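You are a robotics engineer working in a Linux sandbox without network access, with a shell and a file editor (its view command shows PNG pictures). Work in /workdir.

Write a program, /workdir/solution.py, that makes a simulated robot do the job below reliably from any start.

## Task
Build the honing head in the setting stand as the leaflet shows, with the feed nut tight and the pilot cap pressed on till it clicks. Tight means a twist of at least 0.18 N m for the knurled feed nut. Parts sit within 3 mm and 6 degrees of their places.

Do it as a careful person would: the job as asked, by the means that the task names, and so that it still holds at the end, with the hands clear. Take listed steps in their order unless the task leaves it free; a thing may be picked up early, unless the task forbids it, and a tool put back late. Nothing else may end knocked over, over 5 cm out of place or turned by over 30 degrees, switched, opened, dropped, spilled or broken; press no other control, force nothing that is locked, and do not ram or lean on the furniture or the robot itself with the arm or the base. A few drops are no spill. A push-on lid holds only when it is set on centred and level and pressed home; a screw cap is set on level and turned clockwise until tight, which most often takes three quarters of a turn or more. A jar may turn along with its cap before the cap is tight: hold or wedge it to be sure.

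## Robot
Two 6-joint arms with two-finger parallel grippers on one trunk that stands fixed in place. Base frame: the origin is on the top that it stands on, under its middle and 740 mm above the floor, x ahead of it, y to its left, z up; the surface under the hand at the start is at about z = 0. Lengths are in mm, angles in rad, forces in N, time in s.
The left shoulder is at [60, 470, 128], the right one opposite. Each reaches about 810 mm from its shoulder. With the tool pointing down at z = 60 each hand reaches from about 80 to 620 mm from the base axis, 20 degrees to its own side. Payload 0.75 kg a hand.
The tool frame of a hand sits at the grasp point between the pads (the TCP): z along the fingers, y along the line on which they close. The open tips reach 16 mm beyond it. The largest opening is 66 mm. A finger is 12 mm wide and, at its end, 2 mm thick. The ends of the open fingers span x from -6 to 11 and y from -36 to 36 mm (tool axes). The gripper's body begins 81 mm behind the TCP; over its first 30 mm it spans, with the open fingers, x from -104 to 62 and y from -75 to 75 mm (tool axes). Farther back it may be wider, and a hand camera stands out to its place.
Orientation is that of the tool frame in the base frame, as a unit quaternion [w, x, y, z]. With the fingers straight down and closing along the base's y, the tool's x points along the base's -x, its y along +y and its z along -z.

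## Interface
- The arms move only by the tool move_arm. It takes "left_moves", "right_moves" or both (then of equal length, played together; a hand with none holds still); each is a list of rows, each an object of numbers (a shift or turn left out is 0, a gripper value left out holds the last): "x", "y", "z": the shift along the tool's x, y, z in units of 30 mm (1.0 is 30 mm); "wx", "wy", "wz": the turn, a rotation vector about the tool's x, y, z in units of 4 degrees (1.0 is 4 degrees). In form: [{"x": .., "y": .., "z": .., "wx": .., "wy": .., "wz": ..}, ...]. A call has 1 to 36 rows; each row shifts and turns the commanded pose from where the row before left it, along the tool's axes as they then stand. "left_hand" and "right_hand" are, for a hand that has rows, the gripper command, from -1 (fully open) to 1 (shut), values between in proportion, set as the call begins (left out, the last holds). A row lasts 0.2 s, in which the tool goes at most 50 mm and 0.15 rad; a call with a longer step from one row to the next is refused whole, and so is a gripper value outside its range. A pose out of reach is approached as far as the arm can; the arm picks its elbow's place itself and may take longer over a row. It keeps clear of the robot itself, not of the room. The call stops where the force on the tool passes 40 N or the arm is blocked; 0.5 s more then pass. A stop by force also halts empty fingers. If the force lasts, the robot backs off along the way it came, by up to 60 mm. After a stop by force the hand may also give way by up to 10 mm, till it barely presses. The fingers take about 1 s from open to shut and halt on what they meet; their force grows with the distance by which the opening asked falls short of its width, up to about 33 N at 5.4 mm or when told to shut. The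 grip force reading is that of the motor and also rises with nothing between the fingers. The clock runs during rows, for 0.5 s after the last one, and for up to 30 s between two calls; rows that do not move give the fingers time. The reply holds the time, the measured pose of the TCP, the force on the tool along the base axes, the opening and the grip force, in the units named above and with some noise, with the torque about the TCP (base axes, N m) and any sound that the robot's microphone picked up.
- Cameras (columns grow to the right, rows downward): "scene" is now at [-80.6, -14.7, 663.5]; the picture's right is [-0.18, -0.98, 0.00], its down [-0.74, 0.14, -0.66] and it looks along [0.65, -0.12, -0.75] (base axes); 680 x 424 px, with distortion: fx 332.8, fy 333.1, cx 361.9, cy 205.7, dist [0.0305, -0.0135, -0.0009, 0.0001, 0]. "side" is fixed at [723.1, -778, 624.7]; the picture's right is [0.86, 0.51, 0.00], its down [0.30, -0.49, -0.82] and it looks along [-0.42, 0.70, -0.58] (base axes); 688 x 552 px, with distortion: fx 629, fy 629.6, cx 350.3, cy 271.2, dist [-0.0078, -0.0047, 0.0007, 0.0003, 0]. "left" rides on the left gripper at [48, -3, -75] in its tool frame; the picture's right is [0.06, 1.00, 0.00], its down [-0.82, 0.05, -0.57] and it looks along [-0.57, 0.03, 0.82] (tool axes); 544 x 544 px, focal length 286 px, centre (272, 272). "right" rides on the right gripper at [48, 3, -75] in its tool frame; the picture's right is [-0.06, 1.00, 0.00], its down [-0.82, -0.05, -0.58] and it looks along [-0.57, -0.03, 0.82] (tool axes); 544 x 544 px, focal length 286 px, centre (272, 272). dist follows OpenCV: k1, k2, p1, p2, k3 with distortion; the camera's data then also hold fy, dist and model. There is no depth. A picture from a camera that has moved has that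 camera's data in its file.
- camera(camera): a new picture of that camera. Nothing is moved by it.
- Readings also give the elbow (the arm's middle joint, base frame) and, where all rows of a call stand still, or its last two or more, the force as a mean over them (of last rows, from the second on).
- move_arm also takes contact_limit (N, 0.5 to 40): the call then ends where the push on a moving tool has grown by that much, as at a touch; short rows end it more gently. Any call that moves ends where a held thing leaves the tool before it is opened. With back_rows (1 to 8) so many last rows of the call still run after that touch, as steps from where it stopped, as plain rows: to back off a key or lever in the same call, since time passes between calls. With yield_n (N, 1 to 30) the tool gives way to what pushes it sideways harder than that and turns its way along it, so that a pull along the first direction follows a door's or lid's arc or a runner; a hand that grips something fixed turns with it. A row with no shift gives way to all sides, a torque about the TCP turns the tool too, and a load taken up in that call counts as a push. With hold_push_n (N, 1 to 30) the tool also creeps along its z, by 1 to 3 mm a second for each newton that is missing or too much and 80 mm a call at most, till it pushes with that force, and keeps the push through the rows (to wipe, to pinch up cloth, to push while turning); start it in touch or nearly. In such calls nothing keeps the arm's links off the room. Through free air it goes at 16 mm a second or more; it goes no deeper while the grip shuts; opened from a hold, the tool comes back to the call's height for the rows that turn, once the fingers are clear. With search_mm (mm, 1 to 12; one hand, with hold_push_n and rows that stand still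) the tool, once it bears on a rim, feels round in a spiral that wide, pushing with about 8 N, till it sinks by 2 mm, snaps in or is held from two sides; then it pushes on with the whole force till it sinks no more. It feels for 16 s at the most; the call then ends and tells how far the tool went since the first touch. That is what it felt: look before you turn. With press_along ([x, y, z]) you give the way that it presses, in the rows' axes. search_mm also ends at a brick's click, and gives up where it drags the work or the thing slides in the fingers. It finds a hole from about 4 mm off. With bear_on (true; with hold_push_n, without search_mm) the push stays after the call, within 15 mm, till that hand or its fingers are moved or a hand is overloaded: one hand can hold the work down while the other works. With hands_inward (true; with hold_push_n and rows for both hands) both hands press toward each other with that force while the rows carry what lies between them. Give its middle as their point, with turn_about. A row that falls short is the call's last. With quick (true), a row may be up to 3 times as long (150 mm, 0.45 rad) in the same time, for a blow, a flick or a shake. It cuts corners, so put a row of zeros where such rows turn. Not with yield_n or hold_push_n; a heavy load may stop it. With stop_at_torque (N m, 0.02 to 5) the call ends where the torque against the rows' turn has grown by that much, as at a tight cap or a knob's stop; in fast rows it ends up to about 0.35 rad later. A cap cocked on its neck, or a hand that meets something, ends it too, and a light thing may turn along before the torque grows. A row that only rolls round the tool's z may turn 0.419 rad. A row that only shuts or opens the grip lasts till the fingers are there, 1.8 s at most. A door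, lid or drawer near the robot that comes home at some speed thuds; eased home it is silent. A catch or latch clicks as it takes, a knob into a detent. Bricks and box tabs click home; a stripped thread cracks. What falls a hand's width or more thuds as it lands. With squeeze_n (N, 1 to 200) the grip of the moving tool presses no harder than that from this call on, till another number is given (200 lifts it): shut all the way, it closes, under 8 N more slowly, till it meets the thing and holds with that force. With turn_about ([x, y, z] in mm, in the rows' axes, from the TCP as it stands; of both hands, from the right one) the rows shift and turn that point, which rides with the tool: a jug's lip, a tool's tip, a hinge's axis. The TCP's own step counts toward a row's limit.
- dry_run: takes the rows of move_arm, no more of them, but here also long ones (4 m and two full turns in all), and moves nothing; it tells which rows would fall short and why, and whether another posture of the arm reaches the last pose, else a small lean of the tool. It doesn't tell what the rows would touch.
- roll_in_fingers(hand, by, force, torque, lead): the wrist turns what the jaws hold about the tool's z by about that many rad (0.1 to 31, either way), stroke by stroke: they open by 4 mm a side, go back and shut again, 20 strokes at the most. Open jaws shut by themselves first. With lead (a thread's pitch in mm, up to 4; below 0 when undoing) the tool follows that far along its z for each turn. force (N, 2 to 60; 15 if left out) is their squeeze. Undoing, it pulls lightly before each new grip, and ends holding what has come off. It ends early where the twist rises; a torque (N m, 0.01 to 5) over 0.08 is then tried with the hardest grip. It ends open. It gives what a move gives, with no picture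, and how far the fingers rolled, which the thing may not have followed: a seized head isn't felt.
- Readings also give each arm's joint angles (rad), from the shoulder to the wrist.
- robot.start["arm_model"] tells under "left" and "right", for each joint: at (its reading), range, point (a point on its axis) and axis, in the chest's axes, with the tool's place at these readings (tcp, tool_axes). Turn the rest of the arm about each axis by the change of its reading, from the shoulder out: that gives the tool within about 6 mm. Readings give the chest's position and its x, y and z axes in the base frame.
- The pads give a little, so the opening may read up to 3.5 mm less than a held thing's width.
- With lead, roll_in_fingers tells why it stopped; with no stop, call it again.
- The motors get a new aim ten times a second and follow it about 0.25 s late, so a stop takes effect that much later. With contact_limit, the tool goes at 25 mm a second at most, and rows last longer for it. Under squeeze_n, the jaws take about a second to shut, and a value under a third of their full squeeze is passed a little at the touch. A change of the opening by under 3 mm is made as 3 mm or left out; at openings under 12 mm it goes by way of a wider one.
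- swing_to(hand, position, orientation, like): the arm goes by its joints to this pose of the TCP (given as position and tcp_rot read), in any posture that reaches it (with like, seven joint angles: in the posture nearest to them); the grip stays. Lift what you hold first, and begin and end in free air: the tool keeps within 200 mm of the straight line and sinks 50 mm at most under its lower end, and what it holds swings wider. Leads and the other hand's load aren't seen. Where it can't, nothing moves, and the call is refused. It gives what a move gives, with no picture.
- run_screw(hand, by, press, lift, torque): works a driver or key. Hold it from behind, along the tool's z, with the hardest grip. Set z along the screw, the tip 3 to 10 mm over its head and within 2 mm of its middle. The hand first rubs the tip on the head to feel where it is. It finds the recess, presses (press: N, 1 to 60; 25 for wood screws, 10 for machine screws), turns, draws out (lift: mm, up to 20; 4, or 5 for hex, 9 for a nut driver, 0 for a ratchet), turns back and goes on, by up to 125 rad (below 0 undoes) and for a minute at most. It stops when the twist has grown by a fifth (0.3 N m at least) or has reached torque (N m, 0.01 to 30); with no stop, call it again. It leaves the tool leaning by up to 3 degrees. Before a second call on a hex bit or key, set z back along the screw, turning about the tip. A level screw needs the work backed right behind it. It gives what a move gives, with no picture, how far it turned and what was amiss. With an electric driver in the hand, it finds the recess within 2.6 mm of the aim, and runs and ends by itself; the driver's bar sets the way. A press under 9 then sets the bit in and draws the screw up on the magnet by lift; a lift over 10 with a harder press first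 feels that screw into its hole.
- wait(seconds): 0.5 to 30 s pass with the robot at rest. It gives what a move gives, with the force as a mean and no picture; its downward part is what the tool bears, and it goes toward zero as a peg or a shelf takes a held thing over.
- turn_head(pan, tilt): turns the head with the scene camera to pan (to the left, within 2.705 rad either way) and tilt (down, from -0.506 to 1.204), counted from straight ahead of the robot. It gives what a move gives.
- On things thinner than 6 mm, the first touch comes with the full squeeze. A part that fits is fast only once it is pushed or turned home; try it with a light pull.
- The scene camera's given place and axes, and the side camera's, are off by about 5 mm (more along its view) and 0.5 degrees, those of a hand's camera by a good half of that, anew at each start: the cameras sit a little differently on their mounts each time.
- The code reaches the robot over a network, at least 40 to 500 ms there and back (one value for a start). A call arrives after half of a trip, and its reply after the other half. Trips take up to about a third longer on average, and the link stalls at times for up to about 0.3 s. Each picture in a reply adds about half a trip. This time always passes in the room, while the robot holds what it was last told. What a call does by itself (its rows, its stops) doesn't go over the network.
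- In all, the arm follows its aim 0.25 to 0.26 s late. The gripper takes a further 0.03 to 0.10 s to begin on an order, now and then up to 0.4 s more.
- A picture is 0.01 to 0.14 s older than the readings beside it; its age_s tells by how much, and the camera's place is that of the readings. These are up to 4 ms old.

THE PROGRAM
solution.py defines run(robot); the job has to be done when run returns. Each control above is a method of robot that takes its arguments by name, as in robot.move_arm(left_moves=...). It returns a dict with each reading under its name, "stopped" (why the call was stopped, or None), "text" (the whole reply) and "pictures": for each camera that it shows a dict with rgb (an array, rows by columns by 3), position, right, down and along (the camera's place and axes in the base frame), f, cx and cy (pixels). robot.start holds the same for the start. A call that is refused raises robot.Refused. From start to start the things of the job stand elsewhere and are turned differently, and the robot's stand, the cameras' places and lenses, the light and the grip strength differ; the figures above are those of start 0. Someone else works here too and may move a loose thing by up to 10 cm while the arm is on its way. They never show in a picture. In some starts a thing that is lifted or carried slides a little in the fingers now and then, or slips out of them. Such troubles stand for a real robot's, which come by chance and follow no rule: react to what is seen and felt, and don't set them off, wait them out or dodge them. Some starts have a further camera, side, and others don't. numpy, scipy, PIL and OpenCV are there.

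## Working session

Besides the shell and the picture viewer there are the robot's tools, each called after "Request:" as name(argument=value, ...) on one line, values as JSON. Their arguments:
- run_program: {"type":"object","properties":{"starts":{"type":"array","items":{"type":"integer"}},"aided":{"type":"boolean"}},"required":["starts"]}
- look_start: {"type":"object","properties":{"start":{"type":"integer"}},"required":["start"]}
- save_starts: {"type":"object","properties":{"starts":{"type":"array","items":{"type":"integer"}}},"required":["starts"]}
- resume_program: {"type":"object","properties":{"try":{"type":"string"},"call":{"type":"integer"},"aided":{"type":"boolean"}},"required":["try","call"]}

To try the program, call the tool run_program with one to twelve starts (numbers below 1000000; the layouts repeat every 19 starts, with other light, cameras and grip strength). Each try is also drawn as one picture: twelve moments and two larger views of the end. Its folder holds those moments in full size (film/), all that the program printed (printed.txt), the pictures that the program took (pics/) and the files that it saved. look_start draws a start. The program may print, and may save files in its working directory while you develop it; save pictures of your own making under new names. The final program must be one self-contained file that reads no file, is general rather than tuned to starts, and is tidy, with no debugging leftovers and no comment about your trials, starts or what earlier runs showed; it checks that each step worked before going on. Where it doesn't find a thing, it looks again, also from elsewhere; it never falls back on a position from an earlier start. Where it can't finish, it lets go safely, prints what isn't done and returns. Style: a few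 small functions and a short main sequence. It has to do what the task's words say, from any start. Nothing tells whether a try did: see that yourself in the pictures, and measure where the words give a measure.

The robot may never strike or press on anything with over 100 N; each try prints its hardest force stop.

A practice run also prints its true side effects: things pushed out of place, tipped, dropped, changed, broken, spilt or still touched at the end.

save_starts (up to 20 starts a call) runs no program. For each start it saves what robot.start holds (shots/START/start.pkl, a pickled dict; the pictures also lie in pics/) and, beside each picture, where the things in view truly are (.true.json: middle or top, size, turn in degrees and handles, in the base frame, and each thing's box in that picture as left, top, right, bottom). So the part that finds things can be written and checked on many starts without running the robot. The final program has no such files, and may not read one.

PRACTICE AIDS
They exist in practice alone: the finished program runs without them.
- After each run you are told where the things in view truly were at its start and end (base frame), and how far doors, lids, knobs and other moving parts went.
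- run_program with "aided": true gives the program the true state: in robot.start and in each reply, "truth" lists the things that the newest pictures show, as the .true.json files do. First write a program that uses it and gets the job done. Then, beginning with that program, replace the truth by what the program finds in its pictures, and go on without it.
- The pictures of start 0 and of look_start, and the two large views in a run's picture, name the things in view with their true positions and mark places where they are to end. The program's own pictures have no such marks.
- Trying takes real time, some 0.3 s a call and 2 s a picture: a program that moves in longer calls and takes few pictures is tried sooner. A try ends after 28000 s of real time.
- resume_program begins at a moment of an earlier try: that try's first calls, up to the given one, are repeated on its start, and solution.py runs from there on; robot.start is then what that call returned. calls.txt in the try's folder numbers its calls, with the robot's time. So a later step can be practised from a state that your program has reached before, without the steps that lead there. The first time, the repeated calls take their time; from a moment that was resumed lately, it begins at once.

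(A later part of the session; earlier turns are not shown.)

```bash
cd /workdir/dev/src; cat c_vision.py d_arm.py e_calib.py
```

```text
# ---------------------------------------------------------------- fitting shapes to pictures

class Fit:
    """A pose found in a picture, its information matrix and how well the edges agreed (0 to 1)."""

    def __init__(self, pose, info, score, count):
        self.pose, self.info, self.score, self.count = pose, info, score, count


class View:
    """A picture without distortion and the pose of its camera."""

    def __init__(self, picture):
        u, _, vt = np.linalg.svd(np.c_[picture["right"], picture["down"], picture["along"]])
        self.pose = frame(picture["position"])
        self.pose[:3, :3] = u @ vt
        self.doubt = spread(4, 4, 6, 0.5, 0.5, 0.5)
        self.focal, self.centre = picture["f"], np.array([picture["cx"], picture["cy"]]) - 0.5
        self.image, self.size = np.asarray(picture["rgb"], np.float32), np.array(np.shape(picture["rgb"])[1::-1])
        if picture.get("dist") is not None:
            lens, ideal = (np.array([[self.focal, 0, self.centre[0]], [0, fy, self.centre[1]], [0, 0, 1]])
                           for fy in (picture.get("fy", self.focal), self.focal))
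            maps = cv2.initUndistortRectifyMap(lens, np.asarray(picture["dist"], float), None, ideal, self.size, cv2.CV_32FC1)
            self.image = cv2.remap(self.image, *maps, cv2.INTER_LINEAR, borderMode=cv2.BORDER_REPLICATE)
        smooth = cv2.GaussianBlur(self.image, (0, 0), 0.6)
        self.dx, self.dy = cv2.Scharr(smooth, -1, 1, 0) / 32, cv2.Scharr(smooth, -1, 0, 1) / 32
        self.blockers, self.sighted = [], False

    def project(self, points, pose=np.eye(4)):
        seen = apply(inv(self.pose) @ pose, points)
        return seen[..., :2] / np.maximum(seen[..., 2:], 1e-3) * self.focal + self.centre

    def point_at(self, pixel, height):
        """The point at this height that is seen at the pixel."""
        ray = self.pose[:3, :3] @ np.r_[(pixel - self.centre) / self.focal, 1]
        return self.pose[:3, 3] + ray * (height - self.pose[2, 3]) / min(ray[2], -1e-3)

    def silhouette(self, things, corner=(0, 0), size=None):
        """The pixels that these things cover, in a window of the picture."""
        mask = np.zeros((self.size if size is None else size)[::-1], np.uint8)
        for thing in things:
            for hull in thing.shape.hulls:
                seen = apply(inv(self.pose) @ thing.pose, hull)
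                front, behind = seen[seen[:, 2] > 15, None], seen[seen[:, 2] <= 15]
                cuts = front + (behind - front) * (front[..., 2:] - 15) / (front[..., 2:] - behind[:, 2:])
                if len(front):
                    pixels = self.project(np.vstack([front[:, 0], cuts.reshape(-1, 3)]), self.pose) - corner
                    cv2.fillConvexPoly(mask, cv2.convexHull(np.round(8 * pixels).astype(np.int32)), 1, shift=3)
        return mask

    def balance(self, table, things):
        """Notes where the table shows, and each pixel's colour as compared with the bare table's."""
        self.on_table = self.silhouette([table])
        bare = self.on_table > self.silhouette(things + self.blockers)
        logs = np.log(cv2.GaussianBlur(np.maximum(self.image, 0), (0, 0), 0.6) + 4)
        samples = logs[bare if bare.sum() > 200 else ~bare][::15]
        self.tones = logs - np.median(samples[samples[:, 1] >= np.percentile(samples[:, 1], 90) - 0.5], 0)

    def shows(self, point, margin=20):
        pixel = self.project(point)
        return (pixel > margin).all() and (pixel < self.size - margin).all()

    def scale_at(self, point):
        """Pixels to the mm at this point."""
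        return self.focal / norm(point - self.pose[:3, 3])

    def slopes(self, points, pose, normals):
        """How far the points' pixels move along the normals with each step of the pose."""
        local = inv(self.pose) @ pose
        seen = apply(local, points)
        inward = -(normals * seen[:, :2]).sum(1) / seen[:, 2]
        moves = (np.c_[normals, inward] * self.focal / seen[:, 2:]) @ local[:3, :3]
        return np.hstack([moves, np.cross(points, moves)])

    def visible(self, thing, others):
        """The thing's edge points that can be seen and stand apart from each other, with their normals in the picture."""
        points, tangents = thing.shape.outline(apply(inv(thing.pose), self.pose[:3, 3]))
        pixels, depth = self.project(points, thing.pose), apply(inv(self.pose) @ thing.pose, points)[:, 2]
        runs = self.project(points + 0.1 * tangents, thing.pose) - pixels
        normals = runs[:, ::-1] * (1, -1) / np.maximum(norm(runs), 1e-9)[:, None]
        keep = np.flatnonzero((depth > 20) & (norm(runs) * depth > 0.025 * self.focal)
                              & (pixels > 4).all(1) & (pixels < self.size - 5).all(1))
        keep = keep[thing.in_sight(points[keep], self.pose[:3, 3], [*others, *self.blockers])]
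        a, b = keep[cKDTree(pixels[keep]).query_pairs(3.0, output_type="ndarray").T]
        apart = np.abs(((pixels[a] - pixels[b]) * normals[a]).sum(1))
        crowded = (apart > 0.6) & (apart < 1.8) & (np.abs((normals[a] * normals[b]).sum(1)) > 0.9)
        keep = np.setdiff1d(keep, np.r_[a[crowded], b[crowded]])
        return points[keep], normals[keep]

    def match(self, pixels, normals, width):
        """For each pixel, how far along its normal the best edge within about `width` lies, and its weight."""
        reach = np.ceil(2.5 * width + 1)
        offsets, rise = np.arange(-reach, reach + 0.1, 0.5), 0
        for side in (-1, 0, 1):
            at = (pixels + side * normals[:, ::-1] * (1, -1))[:, None] + normals[:, None] * offsets[:, None]
            for image, part in ((self.dx, normals[:, :1, None]), (self.dy, normals[:, 1:, None])):
                rise = rise + cv2.remap(image, at.astype(np.float32), None, cv2.INTER_CUBIC) * part
        rise = np.sqrt((rise ** 2).mean(-1)) / 3
        middle = rise[:, 1:-1]
        peaks = (middle >= rise[:, :-2]) & (middle > rise[:, 2:]) & (middle > 1.5)
        merit = np.where(peaks, np.minimum(middle, 25) * np.exp(-0.5 * (offsets[1:-1] / width) ** 2), 0)
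        rows, best = np.arange(len(pixels)), merit.argmax(1)
        a, b, c = (rise[rows, best + k] for k in range(3))
        misses = offsets[best + 1] + 0.25 * (a - c) / np.minimum(a - 2 * b + c, -1e-6)
        return misses, np.where(merit[rows, best] > 0, b / (b + 5), 0)

    def edge_maps(self):
        """How clearly each pixel lies on an edge, for eight directions of its normal."""
        xx, xy, yy = ((a * b).sum(-1) for a, b in ((self.dx, self.dx), (self.dx, self.dy), (self.dy, self.dy)))
        across = [np.sqrt(np.abs(xx * float(np.cos(a) ** 2) + xy * float(np.sin(2 * a)) + yy * float(np.sin(a) ** 2)))
                  for a in np.arange(8) * np.pi / 8]
        clear = (np.maximum(across[k] - across[k - 4], 0) for k in range(8))
        return [cv2.copyMakeBorder(cv2.GaussianBlur(edge / (edge + 8), (0, 0), 1.2), *[MARGIN] * 4, cv2.BORDER_CONSTANT)
                for edge in clear]

    def votes(self, pixels, normals, reach):
        """How well these edge points fit for each shift of up to `reach` pixels."""
        bins = np.round(np.arctan2(normals[:, 1], normals[:, 0]) * 8 / np.pi).astype(int) % 8
        corners = np.clip(np.round(pixels).astype(int), 0, self.size - 1) + MARGIN - reach
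        span = 2 * reach + 1
        return sum(self.edge_maps[k][y:y + span, x:x + span] for k, (x, y) in zip(bins, corners)) / len(bins)


MARGIN = 100


def refine(view, thing, expected, cov, others=(), widths=(3, 2, 1.5, 1, 1)):
    """Moves the thing onto the picture's edges, starting at its pose and drawn towards the expected one."""
    pose, prior = thing.pose, np.linalg.inv(cov)
    for step, width in enumerate(widths):
        if step % 2 == 0:
            points, normals = view.visible(thing.at(pose), others)
            if len(points) < 12:
                return Fit(pose, 0 * prior, 0, 0)
        misses, strengths = view.match(view.project(points, pose), normals, width)
        slopes = view.slopes(points, pose, normals)
        weighted = slopes.T * strengths / (1 + (misses / (0.6 * width)) ** 2) / (3 * width ** 2)
        info = weighted @ slopes
        pose = pose @ twist(np.linalg.solve(info + prior, weighted @ misses + prior @ untwist(inv(pose) @ expected)))
    return Fit(pose, info, (strengths * np.exp(-0.5 * (misses / 0.7) ** 2)).mean(), len(points))


def doubt_in(view, pose):
    """How the doubt in the camera's place shows in the pose of something that it sees."""
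    return carry_over(view.doubt, inv(view.pose) @ pose)


def surprise(pose, expected, cov):
    miss = untwist(inv(expected) @ pose)
    return miss @ np.linalg.solve(cov, miss)


def seeds(view, thing, expected, cov, others, samples):
    """Poses drawn round the thing's pose, each slid to where the picture's edges suit it best, with their merit."""
    points, normals = view.visible(thing, others)
    if len(points) < 12:
        return []
    points, normals = (array[::max(1, len(array) // 110)] for array in (points, normals))
    middle = points.mean(0)
    slopes = view.slopes(np.array([middle, middle]), thing.pose, np.eye(2))
    blur = slopes @ cov @ slopes.T + 4 * np.eye(2)
    slide = cov @ slopes.T @ np.linalg.inv(blur)
    reach = int(min(3.5 * np.sqrt(blur.diagonal().max()), MARGIN))
    shifts = np.dstack(np.meshgrid(*[np.arange(-reach, reach + 1)] * 2))
    from_expected = shifts + view.project(middle, thing.pose) - view.project(middle, expected)
    cost = 0.003 * (from_expected @ np.linalg.inv(blur) * from_expected).sum(-1)
    found = []
    for index, draw in enumerate(RANDOM.multivariate_normal(np.zeros(6), cov, samples)):
        draw = (draw - slide @ slopes @ draw) * (index > 0)
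        merit = view.votes(view.project(points, thing.pose @ twist(draw)), normals, reach) - cost
        best = np.unravel_index(merit.argmax(), merit.shape)
        found.append((merit[best], thing.pose @ twist(draw + slide @ shifts[best]), expected))
    return found


def locate(view, thing, cov, others=(), guesses=None, samples=10):
    """The best fit of a thing that is near its pose, or near one of the guesses, within this covariance."""
    found = [seed for guess in guesses or [thing.pose] for seed in seeds(view, thing.at(guess), guess, cov, others, samples)]
    best = Fit(thing.pose, np.zeros((6, 6)), 0, 0)
    for _, pose, expected in sorted(found, key=lambda seed: -seed[0])[:3]:
        closer = seeds(view, thing.at(pose), pose, cov / 6, others, samples) or [(0, pose)]
        fit = refine(view, thing.at(max(closer, key=lambda seed: seed[0])[1]), expected, cov, others, (4, 3, 2, 1.5, 1, 1, 1))
        fit.score -= 0.002 * surprise(fit.pose, expected, cov)
        best = max(best, fit, key=lambda each: each.score)
    record(view, thing, cov, others, guesses, best)  #DBG
    return best


# ---------------------------------------------------------------- arms

SIDES = {"left": 1, "right": -1}
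LOWEST = np.array([-2.9, -1.75, 0.30, -2.4, 0.25, -2.97])
HIGHEST = np.array([2.9, 1.17, 2.95, 2.4, 2.12, 2.97])
STICKINESS = np.array([800, 200, 600, 30, 30, 10])
FULL_OPENING = 66


def joint_signs(side):
    return np.array([-SIDES[side], 1, 1, -SIDES[side], 1, -SIDES[side]])


def shoulder(side):
    return np.array([60, 470 * SIDES[side], 128])


def links(side, joints):
    """The poses of the elbow, the wrist and the tool."""
    a = joints * joint_signs(side)
    elbow = frame(shoulder(side), (0, 0, a[0])) @ pitch(a[1]) @ frame((59.55, 0, 300), (0, a[2], 0))
    wrist = elbow @ frame((0, 0, 300), (0, 0, a[3])) @ pitch(a[4])
    return elbow, wrist, wrist @ frame((0, 0, 199.7), (0, 0, a[5]))


def forward(side, joints):
    return links(side, joints)[2]


def backward(side, tool):
    """The joint angles that give this tool pose, or None if it is too far."""
    x, y, z = apply(tool, (0, 0, -199.7)) - shoulder(side)
    upper, kink = np.hypot(59.55, 300), np.arctan2(59.55, 300)
    cos = (x * x + y * y + z * z - upper ** 2 - 300 ** 2) / (600 * upper)
    if abs(cos) >= 1:
        return None
    waist, bend = np.arctan2(y, x), np.arccos(cos)
    lean = np.arctan2(np.hypot(x, y), z) - np.arctan2(300 * np.sin(bend), upper + 300 * cos) - kink
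    rest = inv(spin(waist) @ pitch(lean + bend + kink)) @ tool
    wrist = np.arctan2(rest[1, 2], rest[0, 2]), np.arccos(np.clip(rest[2, 2], -1, 1)), np.arctan2(rest[2, 1], -rest[2, 0])
    return np.array([waist, lean, bend + kink, *wrist]) * joint_signs(side)


def lag(joints, heading):
    """How far the joints stay behind their command: they sag under the arm's weight and stick by friction."""
    forearm = np.sin(joints[1] + joints[2])
    reach = np.sin(joints[1] + 0.2) + forearm
    return 1e-3 * (np.array([0, -12 * reach, -9 * forearm, 0, 0, 0]) + np.array([5, 4 + 6 * abs(reach), 6, 2, 2, 3]) * heading)


def between(start, end, step=25):
    """Poses along the straight way from start to end."""
    turn = untwist(inv(start) @ end)
    count = int(max(1, np.ceil(norm(turn[:3]) / step), np.ceil(norm(turn[3:]) / 0.1)))
    return [start @ twist(turn * (index + 1) / count) for index in range(count)]


class Arm:
    """One arm: its readings, its estimated joint offsets, its camera and what it holds."""

    def __init__(self, robot, side):
        self.robot, self.side = robot, side
        self.offsets = np.zeros(6)
        self.mount, self.hold, self.heard = None, None, ""
        self.read(robot.start)
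        self.start_over()

    def read(self, reply):
        """Takes over a reply's readings; the finer position reading sharpens the rounded joint angles."""
        self.reply, self.opening = reply, reply[self.side + "_opening"]
        self.push, self.heard = reply[self.side + "_ft_force"][2], self.heard + str(reply.get("heard", ""))
        self.joints = np.delete(reply[self.side + "_joint angles"], 2)
        tool = forward(self.side, self.joints)
        slopes = tool[:3, :3] @ slopes_of(lambda joints: forward(self.side, joints), self.joints)[:3]
        miss = reply[self.side + "_position"] - tool[:3, 3]
        self.joints = self.joints + slopes.T @ np.linalg.solve(slopes @ slopes.T + 1e4 * np.eye(3), miss)
        return reply

    @property
    def pose(self):
        """Where the tool truly is, as far as known."""
        return forward(self.side, self.joints + self.offsets)

    @property
    def target(self):
        """Where the tool was last sent."""
        return forward(self.side, self.goal + self.offsets)

    def joints_for(self, pose, margin=0.0):
        """The joint readings at which the tool truly has this pose, or None."""
        joints = backward(self.side, pose)
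        if joints is not None and (joints - self.offsets > LOWEST + margin).all() and (joints - self.offsets < HIGHEST - margin).all():
            return joints - self.offsets
        return None

    def call(self, control, **arguments):
        try:
            return self.read(control(**arguments))
        except self.robot.Refused as refusal:
            self.start_over()
            raise Failed(str(refusal)) from None

    def send(self, rows, **options):
        rows = [dict(zip(("x", "y", "z", "wx", "wy", "wz"), map(float, np.r_[row[:3] / 30, row[3:] / (4 * DEG)])))
                for row in rows]
        return self.call(self.robot.move_arm, **{self.side + "_moves": rows}, **options)

    def start_over(self):
        """After a stop the robot's command is about where the arm is."""
        self.goal, self.aim, self.heading, self.trim = self.joints, self.joints, np.zeros(6), np.zeros(6)
        self.adrift = True

    def follow(self, waypoints):
        """Goes through these joint readings, leading each joint by its lag."""
        rows = []
        for joints in waypoints:
            self.heading = np.clip(self.heading + (joints - self.goal) / 0.001, -1, 1)
            self.trim = self.trim * np.exp(-np.abs(joints - self.goal).max() / 1.5)
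            aim = joints + self.trim + lag(joints, self.heading)
            rows += self.rows_between(self.aim, aim)
            self.goal, self.aim = joints, aim
        for start in range(0, len(rows), 36):
            if self.send(rows[start:start + 36])["stopped"]:
                self.start_over()
                raise Failed(self.reply["stopped"])
            if "out of reach" in self.reply["text"] or start + 36 >= len(rows) and np.abs(self.joints - self.goal).max() > 0.3:
                self.swing(self.joints)
                raise Failed("the %s arm did not get where it was sent" % self.side)

    def miss(self, point):
        """How far this point of the tool lies from where it was sent."""
        return apply(self.pose, point) - apply(self.target, point)

    def learn(self, point, rise):
        """Trims the next moves by the present miss, upward by `rise` at most, mostly with the joints that stick least."""
        slopes = slopes_of(lambda joints: forward(self.side, joints) @ shift(*point), self.joints)
        slopes = np.vstack([self.pose[:3, :3] @ slopes[:3], 70 * slopes[3:]])
        wanted = slopes @ (self.goal - self.joints)
        wanted[2] = min(wanted[2], rise)
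        self.trim = self.trim + 0.7 * np.linalg.solve(slopes.T @ slopes + np.diag(STICKINESS ** 2), slopes.T @ wanted)

    def rows_between(self, start, end):
        """Rows that are short enough for the robot, and for the shoulder, which lifts a stretched or laden arm slowly."""
        step = untwist(inv(forward(self.side, start)) @ forward(self.side, end))
        lift = (start[1] - end[1]) * max(np.sin(start[1]), 0) * (3 if self.hold and self.hold.part.kind == "body" else 1)
        if norm(step[:3]) < 49 and norm(step[3:]) < 0.148 and lift < 0.05:
            return [step]
        middle = (start + end) / 2
        return self.rows_between(start, middle) + self.rows_between(middle, end)

    def joint_steps(self, start, end):
        """Even steps from one posture to another, each short enough for one row."""
        poses = [forward(self.side, joints) for joints in np.linspace(start, end, 7)]
        moves = np.array([untwist(inv(a) @ b) for a, b in zip(poses, poses[1:])])
        count = int(np.ceil(6 * max(norm(moves[:, :3]).max() / 38, norm(moves[:, 3:]).max() / 0.125)))
        return np.linspace(start, end, count + 1)[1:]

    def line(self, pose, step=25):
        """Moves the tool straight to this pose, `step` mm in each row."""
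        waypoints = [self.joints_for(each, -0.06) for each in between(self.target, pose, step)]
        if any(joints is None for joints in waypoints):
            raise Failed("the %s arm cannot reach there" % self.side)
        self.follow(waypoints)

    def glide(self, pose, point, step=10, tolerance=np.inf):
        """Moves straight to the pose, trimmed by the last miss, and again while the point misses sideways."""
        for _ in range(6):
            self.learn(point, abs(pose[2, 3] - self.target[2, 3]))
            self.line(pose, step)
            say("   glide", self.miss(point), self.reply[self.side + "_ft_force"])  #DBG
            if norm(self.miss(point) * (1, 1, 0.4 * (self.miss(point)[2] > 0))) < tolerance:
                break

    def swing(self, joints):
        """Goes to these joint readings from any posture, on a way of the robot's own choice."""
        aim = joints + lag(joints, 0)
        tool = forward(self.side, aim)
        self.call(self.robot.swing_to, hand=self.side, position=tool[:3, 3].tolist(), like=np.insert(aim, 2, 0).tolist(),
                  orientation=np.roll(Rotation.from_matrix(tool[:3, :3]).as_quat(), 1).tolist())
        self.start_over()
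        if not self.reply["stopped"]:
            self.goal, self.aim, self.adrift = joints, aim, False

    def roll(self, angle, step=0.4, **options):
        """Turns the last joint alone, clockwise seen from the wrist. Tells whether it was stopped."""
        count, last = int(np.ceil(abs(angle) / step)), np.eye(6)[5]
        self.goal, self.aim = (joints + last * angle * joint_signs(self.side) for joints in (self.goal, self.aim))
        if self.send([last * angle / count] * count, **options)["stopped"]:
            self.start_over()
        say("   roll", float(angle), float(self.joints[5]), self.reply[self.side + "_torque"], self.opening, bool(self.reply["stopped"]))  #DBG
        return bool(self.reply["stopped"])

    def grip(self, opening):
        """Sets the fingers' opening; 0 shuts them on what lies between."""
        command = float(np.clip(1 - 2 * opening / FULL_OPENING, -1, 1))
        if self.send([np.zeros(6)] * 2, **{self.side + "_hand": command})["stopped"]:
            self.start_over()
        say("   grip", opening, self.opening, self.reply[self.side + "_grasp_force"])  #DBG

    def look(self):
        """A picture from the hand's camera, placed by the calibration."""
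        picture = self.robot.camera(camera=self.side)["pictures"][self.side]
        view = View(picture)
        view.joints, view.tool = self.joints, self.pose
        if self.mount is None:
            self.mount = inv(view.tool) @ view.pose
        view.pose = view.tool @ self.mount
        view.blockers = [Thing("fingers", view.tool, fingers_shape(round(self.opening, 1)))]
        keep_picture(view, picture, self.side)  #DBG
        return view

    def calibrate_camera(self):
        """Finds the camera's true place on the hand from where it sees the fingers."""
        self.mount, self.offsets = None, np.zeros(6)
        view = self.look()
        fingers, view.blockers = view.blockers[0], []
        fit = locate(view, fingers, carry_over(spread(3, 3, 3, 0.3, 0.3, 0.3), inv(self.mount)), samples=20)
        if fit.score < 0.3:
            raise Failed("the %s camera does not show the fingers" % self.side)
        self.mount = inv(fit.pose) @ view.pose
        say("mount", self.side, fit.score, self.mount[:3, 3])  #DBG


# ---------------------------------------------------------------- calibration

class Calibration:
    """A Kalman filter over both arms' joint offsets and camera mounts and the fixtures' places."""

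    ARM_DOUBT = np.r_[np.array([0.6, 0.8, 0.8, 2.5, 2.5, 2.5]) * DEG, 0.5, 0.5, 0.8, np.array([0.25, 0.25, 0.25]) * DEG]
    FIXTURE_DOUBT = np.array([12, 12, 0.5, 0.1 * DEG, 0.1 * DEG, 2 * DEG])
    POSTURE_DOUBT = 0.04 * DEG
    PICTURE_DOUBT = spread(0.5, 0.5, 0.5, 0.15, 0.15, 0.15)

    def __init__(self, arms, fixtures):
        self.arms, self.fixtures = arms, fixtures
        self.mounts = [arm.mount for arm in arms]
        self.places = [fixture.pose for fixture in fixtures]
        self.cov = np.diag(np.square(np.r_[np.tile(self.ARM_DOUBT, len(arms)), np.tile(self.FIXTURE_DOUBT, len(fixtures))]))
        self.state = np.zeros(len(self.cov))

    def arm_part(self, arm):
        return 12 * self.arms.index(arm) + np.arange(12)

    def fixture_part(self, fixture):
        return 12 * len(self.arms) + 6 * self.fixtures.index(fixture) + np.arange(6)

    def camera(self, arm, joints, values):
        return forward(arm.side, joints + values[:6]) @ self.mounts[self.arms.index(arm)] @ twist(values[6:12])

    def place(self, view, arm):
        """Gives the view its camera's best known pose and the doubt in it."""
        part = self.arm_part(arm)
        slopes = slopes_of(lambda values: self.camera(arm, view.joints, values), self.state[part])
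        view.doubt = slopes @ self.cov[np.ix_(part, part)] @ slopes.T + self.PICTURE_DOUBT
        view.pose = self.camera(arm, view.joints, self.state[part])
        view.tool = view.blockers[0].pose = view.pose @ inv(arm.mount)

    def sight(self, arm, view, fixture, others, least_score=0.42):
        """Fits the fixture in the view and learns from it. Tells whether it was seen."""
        part = np.r_[self.arm_part(arm), self.fixture_part(fixture)]
        self.cov[part[:6], part[:6]] += self.POSTURE_DOUBT ** 2

        def seen(values):
            return inv(self.camera(arm, view.joints, values)) @ self.places[self.fixtures.index(fixture)] @ twist(values[12:])

        slopes = slopes_of(seen, self.state[part])
        noise = carry_over(self.PICTURE_DOUBT, seen(self.state[part]))
        expected = slopes @ self.cov[np.ix_(part, part)] @ slopes.T + noise
        fit = locate(view, fixture, 3 * expected, others, samples=24)
        if fit.score < least_score or fit.count < 80:
            return False
        noise = noise + np.linalg.inv(fit.info + np.linalg.inv(100 * expected))
        odd = surprise(fit.pose, fixture.pose, expected + noise)
        say("   sight", fixture.kind, float(odd))  #DBG
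        if odd > 60:
            return False
        measured, state = inv(view.pose) @ fit.pose, self.state
        for _ in range(3):
            slopes = np.zeros((6, len(state)))
            slopes[:, part] = slopes_of(seen, state[part])
            gain = self.cov @ slopes.T @ np.linalg.inv(slopes @ self.cov @ slopes.T + noise * max(1, odd / 12))
            state = self.state + gain @ (untwist(inv(seen(state[part])) @ measured) + slopes @ (state - self.state))
        self.state, self.cov = state, self.cov - gain @ slopes @ self.cov
        self.cov = (self.cov + self.cov.T) / 2
        for each, mount in zip(self.arms, self.mounts):
            each.offsets, each.mount = state[self.arm_part(each)[:6]], mount @ twist(state[self.arm_part(each)[6:]])
        for each, place in zip(self.fixtures, self.places):
            each.pose = place @ twist(state[self.fixture_part(each)])
        self.place(view, arm)
        return True
```

```bash
cd /workdir/dev/src; cat f_cell.py g_plan.py h0_colour.py
```

```text
# ---------------------------------------------------------------- the work place

PARKED = np.array([0.15, -0.45, 1.7, 0, 1.75, 0.15])
UPWARD = np.array([0, -1, 0, 0, 1, 0])


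def pointing(azimuth, tilt):
    """The tool's turn for fingers that point down and lean by `tilt` towards the azimuth."""
    return spin(azimuth) @ pitch(np.pi - tilt)


class Cell:
    """The arms, the things round them, and moves that keep clear of those things."""

    def __init__(self, robot):
        self.robot = robot
        self.arms = [Arm(robot, side) for side in SIDES]
        self.things = {"robot": Thing("robot", np.eye(4))}
        self.calibration, self.floor, self.retrying = None, 0, False

    @property
    def table(self):
        """The table round the stand, with a wall at its far edge."""
        return Thing("table", level(self.things["stand"].pose) if "stand" in self.things else shift(300))

    def whim(self):
        """A random cost that makes a further try differ from the one that failed."""
        return 1.5 * RANDOM.random() * self.retrying

    def others(self, *things):
        """Everything that stands somewhere, but these."""
        held = [arm.hold.part for arm in self.arms if arm.hold]
        return [thing for thing in self.things.values() if thing not in things and thing not in held]

    def gap(self, arm, joints, opening, ignore=(), hold=None, within=30):
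        """How far the arm at these joints, with what it holds, keeps from everything and from its shoulder's axis."""
        elbow, wrist, tool = links(arm.side, joints + arm.offsets)
        points, radii = hand_balls(round(opening))
        points = np.vstack([apply(tool, points), np.linspace(elbow[:3, 3], wrist[:3, 3], 8)])
        radii = np.r_[radii, [42] * 8]
        if hold:
            carried = apply(tool @ hold.pose, hold.part.shape.corners)
            points, radii = np.vstack([points, carried]), np.r_[radii, np.zeros(len(carried))]
        least = min(within, (points[:, 2] - radii).min() - self.floor, norm((wrist[:3, 3] - shoulder(arm.side))[:2]) - 50,
                    WALL - (apply(inv(self.table.pose), points)[:, 0] + radii).max())
        for thing in self.others(*ignore):
            least = thing.shape.gap(apply(inv(thing.pose), points), radii, least)
        return least

    def route_is_clear(self, arm, waypoints, margin):
        """Whether the way keeps the margin; close to its ends it may be as tight as they are."""
        def gap(joints):
            return self.gap(arm, joints, arm.opening, hold=arm.hold)

        tips = np.array([forward(arm.side, joints)[:3, 3] for joints in waypoints])
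        needed = np.minimum(gap(waypoints[0]) + 0.2 * norm(tips - tips[0]), gap(waypoints[-1]) + 0.2 * norm(tips - tips[-1]))
        return all(gap(waypoints[index]) >= min(margin, needed[index] - 1) for index in RANDOM.permutation(len(tips)))

    def route(self, arm, goal, margin):
        """Waypoints of a clear way to these joint readings, or None."""
        start = arm.goal
        detours = [[]] + [[start + a * UPWARD, goal + b * UPWARD]
                          for a, b in sorted(itertools.product((0, 0.15, 0.3, 0.5), repeat=2), key=sum)[1:]]
        detours += [[via + 0.3 * UPWARD + RANDOM.normal(0, 0.3, 6) for via in (start, goal)] for _ in range(60)]
        for vias in detours:
            corners = [start, *(np.clip(via, LOWEST, HIGHEST) for via in vias), goal]
            waypoints = np.vstack([start] + [arm.joint_steps(a, b) for a, b in zip(corners, corners[1:])])
            if self.route_is_clear(arm, waypoints, margin):
                return [*waypoints[1:], goal]
        return None

    def travel(self, arm, goal, margin=22):
        """Takes the arm to these joint readings on a way that is clear, with the other arm parked."""
        for other in self.arms:
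            if other is not arm and other.goal is not PARKED and goal is not PARKED:
                self.travel(other, PARKED)
        waypoints = goal is not None and (self.route(arm, goal, margin) or self.route(arm, goal, margin / 2))
        if not waypoints:
            raise Failed("no clear way for the %s arm" % arm.side)
        say("   travel", arm.side, len(waypoints), goal)  #DBG
        arm.follow(waypoints)

    def park(self):
        for arm in self.arms:
            if arm.goal is not PARKED:
                self.travel(arm, PARKED)
            if arm.adrift:
                arm.swing(PARKED)

    def look(self, arm, kinds=FIXTURES):
        """A view from the hand that also improves the calibration on these fixtures; what is seated on one goes along with it."""
        view = arm.look()
        self.calibration.place(view, arm)
        if arm.hold:
            view.blockers.append(arm.hold.part.at(view.tool @ arm.hold.pose))
        riders = [(thing, inv(thing.base.pose) @ thing.pose) for thing in self.others() if thing.base]
        for fixture in sorted((self.things[kind] for kind in kinds), key=lambda each: view.scale_at(each.middle)):
            if view.shows(fixture.middle) and view.scale_at(fixture.middle) > 0.7 and (fixture.exact or len(kinds) == 1):
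                view.sighted = self.calibration.sight(arm, view, fixture, self.others(fixture))
                fixture.exact |= view.sighted
                for thing, seat in riders:
                    thing.pose = thing.base.pose @ seat
        view.balance(self.table, self.others())
        return view

    def viewpoints(self, arm, target, distances, margin=25):
        """Joint readings from which the hand's camera looks at the target."""
        options = itertools.product(np.arange(0, 360, 30) * DEG, np.array([-20, 0, 25, 45]) * DEG, distances)
        found = (arm.joints_for(shift(*target) @ pointing(azimuth, tilt) @ shift(10, 0, -distance), 0.1)
                 for azimuth, tilt, distance in options)
        return [joints for joints in found if joints is not None and abs(joints[3]) < 1.2 and abs(joints[5]) < 2
                and self.gap(arm, joints, FULL_OPENING, within=margin) >= margin]

    def calibrate(self, arm, kinds):
        """Looks at these fixtures one after the other, each time in a posture unlike the earlier ones."""
        used = []
        for kind in kinds:
            options = self.viewpoints(arm, self.things[kind].middle, (200, 240, 290))
            for _ in range(min(4, len(options))):
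                joints = max(options, key=lambda each: min([norm((each - old) * (2, 2, 2, 1.5, 1.5, 0.7)) for old in used] + [1.6])
                             - 0.25 * np.abs(each - arm.joints).max() - 0.1 * abs(each[5])
                             - norm(forward(arm.side, each)[:3, 3] - self.things[kind].middle) / 200)
                used.append(joints)
                self.travel(arm, joints, 28)
                if self.look(arm, [kind]).sighted:
                    break
            else:
                if kind in ("stand", "rack") and options:
                    raise Failed("the %s hand cannot make out the %s" % (arm.side, kind))


# ---------------------------------------------------------------- choosing grasps

TIP = np.array([3.0, 0, 16])
BACK_OFF = 45
FEET = {"cone": 54, "cup": 84, "spring": 104, "washer": 122, "nut": 134.5, "cap": 148}
RELEASES = {"cone": 8, "cup": 4, "spring": 6, "washer": 3, "nut": 0, "cap": 1}


def turns(step):
    return [spin(angle * DEG) for angle in range(0, 360, step)]


class Grasp:
    """The tool's pose in a part's frame, the part's width between the fingers, and how much is lost by choosing it."""

    def __init__(self, point, azimuth, tilt, depth, width, cost):
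        self.tool = shift(*point) @ pointing(azimuth * DEG, tilt * DEG) @ shift(*(depth * np.eye(3)[2] - TIP))
        self.point, self.azimuth, self.width, self.cost = point, azimuth, width, cost


def upright_grasps(height, depth, width, step=15):
    """Grasps across the axis at this height, with the finger tips `depth` beyond it."""
    return [Grasp((0, 0, height), azimuth, tilt, depth, width, abs(tilt) / 25 + (tilt < 0))
            for azimuth in range(0, 360, step) for tilt in (0, 12, 25, 40, 55, -15, -30, -45)]


def lying_grasps(point, room, width, azimuths=range(0, 360, 15)):
    """Grasps for a part that lies; no corner of the finger tips goes more than `room` below the point."""
    return [Grasp(point, azimuth, tilt, min((room - 5 * np.cos(tilt * DEG)) / np.sin(tilt * DEG), 8), width, 2 + tilt / 45)
            for azimuth in azimuths for tilt in (42, 52, 62, 74, 90)]


def stone_grasps():
    grasps = lying_grasps((2.2, 0, 43), 3.8, 7, [180]) + lying_grasps((0, 0, 40), 3.2, 11.45, [104, 256])
    for tilt in (45, 38, 52, 30, 20, 0, -30, -45, 62):
        cost = abs(tilt - 45) / 30
        grasps += [Grasp((-4.3, 0, 56), azimuth, tilt, 6, 11.8, cost) for azimuth in (0, 180)]
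        grasps += [Grasp((-2.83, 0, 57.5), azimuth, tilt, 2, 5.9, cost + 1) for azimuth in (90, 270)]
    return grasps


GRASPS = {"body": upright_grasps(75, 7, 42, 90) + lying_grasps((0, 0, 64), 18, 42),
          "stone": stone_grasps(),
          "cone": upright_grasps(44, 6, 16.8) + lying_grasps((0, 0, 41), 6.2, 16.8),
          "cup": upright_grasps(9, 5, 45),
          "spring": upright_grasps(10, 5, 16) + lying_grasps((0, 0, 10), 6, 16),
          "washer": upright_grasps(4, 2.8, 26),
          "nut": upright_grasps(8, 4.5, 32),
          "cap": upright_grasps(8, 4.5, 18) + lying_grasps((0, 0, 8), 6.5, 18)}


class Job:
    """The seats on an anchor that a part may go to, and the heights over them where it hovers, enters and is let go."""

    def __init__(self, anchor, seats, hover, entry, release):
        self.anchor, self.seats, self.hover, self.entry, self.release = anchor, seats, hover, entry, release
        self.heights = np.linspace(hover, release, 5)

    def only(self, seats):
        return Job(self.anchor, seats, self.hover, self.entry, self.release)

    def still_free(self, cell, part):
        """The job without the seats in which another part of this kind sits."""
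        taken = [thing.pose[:3, 3] for thing in cell.others(part) if thing.kind == part.kind and thing.base]
        return self.only([seat for seat in self.seats if all(norm(apply(self.anchor.pose, seat[:3, 3]) - foot) > 6 for foot in taken)])


def job_for(cell, part):
    """Where the part belongs in the head."""
    stand, body, cone = (cell.things[kind] for kind in ("stand", "body", "cone"))
    if part.kind == "body":
        return Job(stand, [shift(z=16) @ turn for turn in turns(90)], 55, 26, 0)
    if part.kind == "stone":
        return Job(body, [turn @ shift(17.6, 0, 32.5) for turn in turns(90)], 95, 53.5, 12).still_free(cell, part)
    foot = FEET[part.kind]
    axis, entry = ((inv(body.pose) @ cone.pose)[:2, 3], 12) if part.kind == "cup" else ((0, 0), 156 - foot)
    return Job(body, [shift(*axis, foot) @ turn for turn in turns(15)], 181 - foot, entry, RELEASES[part.kind])


def pockets_for(cell, part):
    """The rack's free pockets, if the part is a stone."""
    seats = [shift(0, y, POCKET_FLOOR) @ turn for y in POCKETS for turn in turns(90) if part.kind == "stone"]
    return Job(cell.things["rack"], seats, 45, 20, 1).still_free(cell, part)


def stopovers(cell, part, most=None):
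    """Jobs that set the part down on its way: in a pocket, or standing or lying on a free spot of the table."""
    pockets, room = pockets_for(cell, part), 55 + 0.6 * part.shape.middle[2]
    yield from (pockets.only([seat]) for seat in pockets.seats)
    spots = [spot for spot in grid(range(150, 451, 50), range(-400, 401, 50), [0]) if all(
        thing.shape.gap(apply(inv(thing.pose), [spot + (0, 0, 5)]), np.zeros(1), room) >= room for thing in cell.others(part))]
    ways = [turns(15)] * (part.kind != "stone")
    ways += [[resting(part.kind, yaw, 90, *rest) for rest in LYING[part.kind]] for yaw in range(0, 360, 30) if part.kind in LYING]
    for spot in sorted(spots, key=lambda spot: norm(spot - part.middle) + norm(spot - cell.things["stand"].middle) / 2)[:most:2]:
        yield from (Job(cell.things["robot"], [shift(*spot) @ pose for pose in poses], 40, 10, -1.5) for poses in ways)


def strain(joints):
    """A cost for postures that are close to a joint's limit or far from the wrist's middle."""
    room = np.minimum(joints - LOWEST, HIGHEST - joints)
    return 4 * np.maximum(0.25 - room, 0).sum() + 0.2 * abs(joints[3]) + 0.15 * abs(joints[5])


def rate(cell, arm, stages, part, ceiling, slack=0):
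    """The cost of taking these (tool pose, opening) stages; infinite if one is out of reach or touches something."""
    postures = []
    for tool, _ in stages:
        postures.append(arm.joints_for(tool, 0.03 - 0.03 * slack))
        if postures[-1] is None or np.abs(postures[-1] - postures[-2:][0]).max() > 1.2:
            return np.inf
    cost, gap = max(map(strain, postures)), 12
    for joints, (_, opening) in zip(postures, stages):
        if cost + 6 / gap - 0.5 >= ceiling:
            return np.inf
        gap = min(gap, cell.gap(arm, joints, opening, [part], within=gap) + slack)
        if gap < 0.4:
            return np.inf
    return cost + 6 / gap - 0.5


def wide_for(grasp):
    return min(grasp.width + 14, FULL_OPENING)


def pick_cost(cell, arm, part, grasp, ceiling=np.inf):
    tool = part.pose @ grasp.tool
    if tool[2, 2] > -0.3 or abs(tool[2, 1]) > 0.65:
        return np.inf
    cost = grasp.cost + 6 * abs(tool[2, 1]) + 3 * max(tool[2, 2] + 0.55, 0) + cell.whim()
    stages = [(tool @ shift(z=-back), wide_for(grasp)) for back in (0, 15, 30, BACK_OFF)] + [(shift(z=50) @ tool, grasp.width)]
    return cost + rate(cell, arm, stages, part, ceiling - cost) if cost < ceiling else np.inf


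def best_seat(cell, arm, part, grasp_tool, width, job, slack=0):
    """The cost of the cheapest of the job's seats for a part that is held like this, and that seat."""
    best = (np.inf, None)
    for seat in job.seats:
        tools = [shift(z=height) @ job.anchor.pose @ seat @ grasp_tool for height in job.heights]
        stages = [(tool, width) for tool in tools] + [(tools[-1] @ shift(z=-back), width + 5) for back in (0, 15, BACK_OFF)]
        best = min(best, (rate(cell, arm, stages, part, best[0], slack), seat), key=first)
    return best


def best_grasp(cell, part, job):
    """The cost, the arm and the grasp that serve best both to pick the part up and to take it to a seat."""
    best, seat_costs = (np.inf, None, None), {}
    for grasp, arm in itertools.product(sorted(GRASPS[part.kind], key=lambda each: each.cost), cell.arms):
        cost = pick_cost(cell, arm, part, grasp, best[0])
        if cost < best[0]:
            alike = (arm, grasp.azimuth % SYMMETRY[part.kind], *grasp.tool[2].round(3))
            if alike not in seat_costs:
                seat_costs[alike] = best_seat(cell, arm, part, grasp.tool, grasp.width, job)[0]
            best = min(best, (cost + seat_costs[alike], arm, grasp), key=first)
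    return best


def relay(cell, part, job):
    """The stopover that serves best for a part that cannot be taken straight to its seat."""
    def cost(stop):
        there, pose = best_grasp(cell, part, stop)[0], part.pose
        if there < np.inf:
            part.pose = stop.anchor.pose @ stop.seats[0]
            onward = best_grasp(cell, part, job)[0]
            there += onward if onward < np.inf else best_grasp(cell, part, pockets_for(cell, part))[0] + 30
            part.pose = pose
        return there + 10 * (stop.anchor.kind != "rack")

    best = (np.inf, None)
    for stop in stopovers(cell, part, 5):
        if best[0] > 10 + 8 * (part.kind != "stone") or stop.anchor.kind == "rack":
            best = min(best, (cost(stop), stop), key=first)
    if best[1] is None:
        raise Failed("no grasp fits it")
    return best[1]


def next_move(cell, parts, job):
    """The part to move next and its job; stones are shared out so that as many slots as can be are in direct reach."""
    shares = [job.only([seat]) for seat in job.seats] if parts[0].kind == "stone" else [job]
    costs = np.array([[min(best_grasp(cell, part, share)[0], 100) for share in shares] for part in parts])
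    row, column = min(zip(*linear_sum_assignment(costs)), key=lambda pair: costs[pair])
    return parts[row], shares[column] if costs[row, column] < 100 else relay(cell, parts[row], job)


# ---------------------------------------------------------------- spotting things by their colours

HUES = {"stand": (180, 25, 0.1), "spring": (121, 25, 0.15), "washer": (-73, 8, 0.15), "cone": (-56, 9, 0.15),
        "cap": (-33, 11, 0.35), "stone": (-27, 15, 0.1)}


def ramp(values, low, high):
    return np.clip((values - low) / (high - low), 0, 1)


def likeness(view, kind):
    """How much each pixel has the colour of things of this kind (0 to 1)."""
    red, green, blue = cv2.split(view.tones)
    tint = red - green + 0.03 + 1j * (blue - green - 0.06)
    if kind in HUES:
        hue, width, least = HUES[kind]
        return np.exp(-0.5 * (np.angle(tint * np.exp(-1j * hue * DEG)) / (width * DEG)) ** 2) * ramp(np.abs(tint), least, 2 * least)
    shade = ramp(green, -0.6, -1.1) if kind == "cup" else np.minimum(ramp(blue - red, 0.04, 0.17) + ramp(green, -0.2, -0.6), 1)
    return shade * ramp(np.abs(tint), 0.35, 0.2)


def evidence_for(view, kind, others):
    """The likeness on the table, apart from what the other things explain."""
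    explained = view.silhouette([thing for thing in others + view.blockers if kind not in HUES or thing.kind not in FIXTURES])
    return np.float32(likeness(view, kind) * (view.on_table > cv2.dilate(explained, np.ones((1 if kind in HUES else 3,) * 2))))


def on_skin(view, thing, solid, evidence, others):
    """The evidence at those points on one of the thing's solids that the camera sees."""
    skin = thing.shape.skins[solid]
    pixels = np.round(view.project(skin[thing.in_sight(skin, view.pose[:3, 3], others + view.blockers)], thing.pose)).astype(int)
    columns, rows = pixels[((pixels >= 0) & (pixels < view.size)).all(1)].T
    return evidence[rows, columns]


def contrast(view, thing, evidence, within, edges=1.5):
    """Slides the thing by up to `within` mm to where it suits the evidence and the edges best. Returns the score and the thing."""
    scale = view.scale_at(thing.middle)
    if not view.shows(thing.middle, 0):
        return 0, thing
    corners, reach, rim = view.project(thing.shape.corners, thing.pose), min(round(within * scale), MARGIN), round(1 + 4 * scale)
    corner = np.floor(corners.min(0)) - rim
    size = np.clip(corners.max(0) + rim + 2 - corner, 1, 700).astype(int)
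    inside = view.silhouette([thing], corner, size).astype(np.float32)
    ring = cv2.dilate(inside, np.ones((2 * rim + 1,) * 2)) - inside
    window = cv2.warpAffine(evidence, np.c_[np.eye(2), reach - corner], size + 2 * reach)
    scores = cv2.matchTemplate(window, inside / max(inside.sum(), 1) - ring / max(ring.sum(), 1), cv2.TM_CCORR)
    points, normals = view.visible(thing, [])
    if len(points) > 12:
        step = len(points) // 100 + 1
        scores += edges * view.votes(view.project(points[::step], thing.pose), normals[::step], reach)
    _, score, _, offset = cv2.minMaxLoc(scores)
    middle = view.point_at(view.project(thing.middle) + offset - reach, thing.middle[2])
    return score, thing.at(shift(*middle - thing.middle) @ thing.pose)


def set_at(view, pixel, thing):
    """The thing, slid sideways to where its middle is seen at the pixel."""
    return thing.at(shift(*view.point_at(pixel, thing.middle[2]) - thing.middle) @ thing.pose)


def spot(view, kind, evidence, count=9):
    """Where on the table things of this kind may be, as (score, thing), the likeliest first."""
    width = np.prod(np.ptp(SHAPES[kind].corners, axis=0)[:2]) ** 0.5 / 3
    blur = width * view.scale_at(view.point_at(view.centre, 0))
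    blobs = cv2.GaussianBlur(evidence, (0, 0), blur) - cv2.GaussianBlur(evidence, (0, 0), 2.5 * blur)
    peaks = np.argwhere((blobs > 0.02) & (blobs == cv2.dilate(blobs, np.ones((int(3 * blur) | 1,) * 2))))[:, ::-1]
    things = [Thing(kind, pose) for pose in upright_poses(kind) + lying_poses(kind)[:24]]
    found = [max((contrast(view, set_at(view, pixel, thing), evidence, 2 * width + 5) for thing in things), key=first)
             for pixel in sorted(peaks, key=lambda pixel: -blobs[pixel[1], pixel[0]])[:count]]
    return sorted(found, key=first, reverse=True)
```

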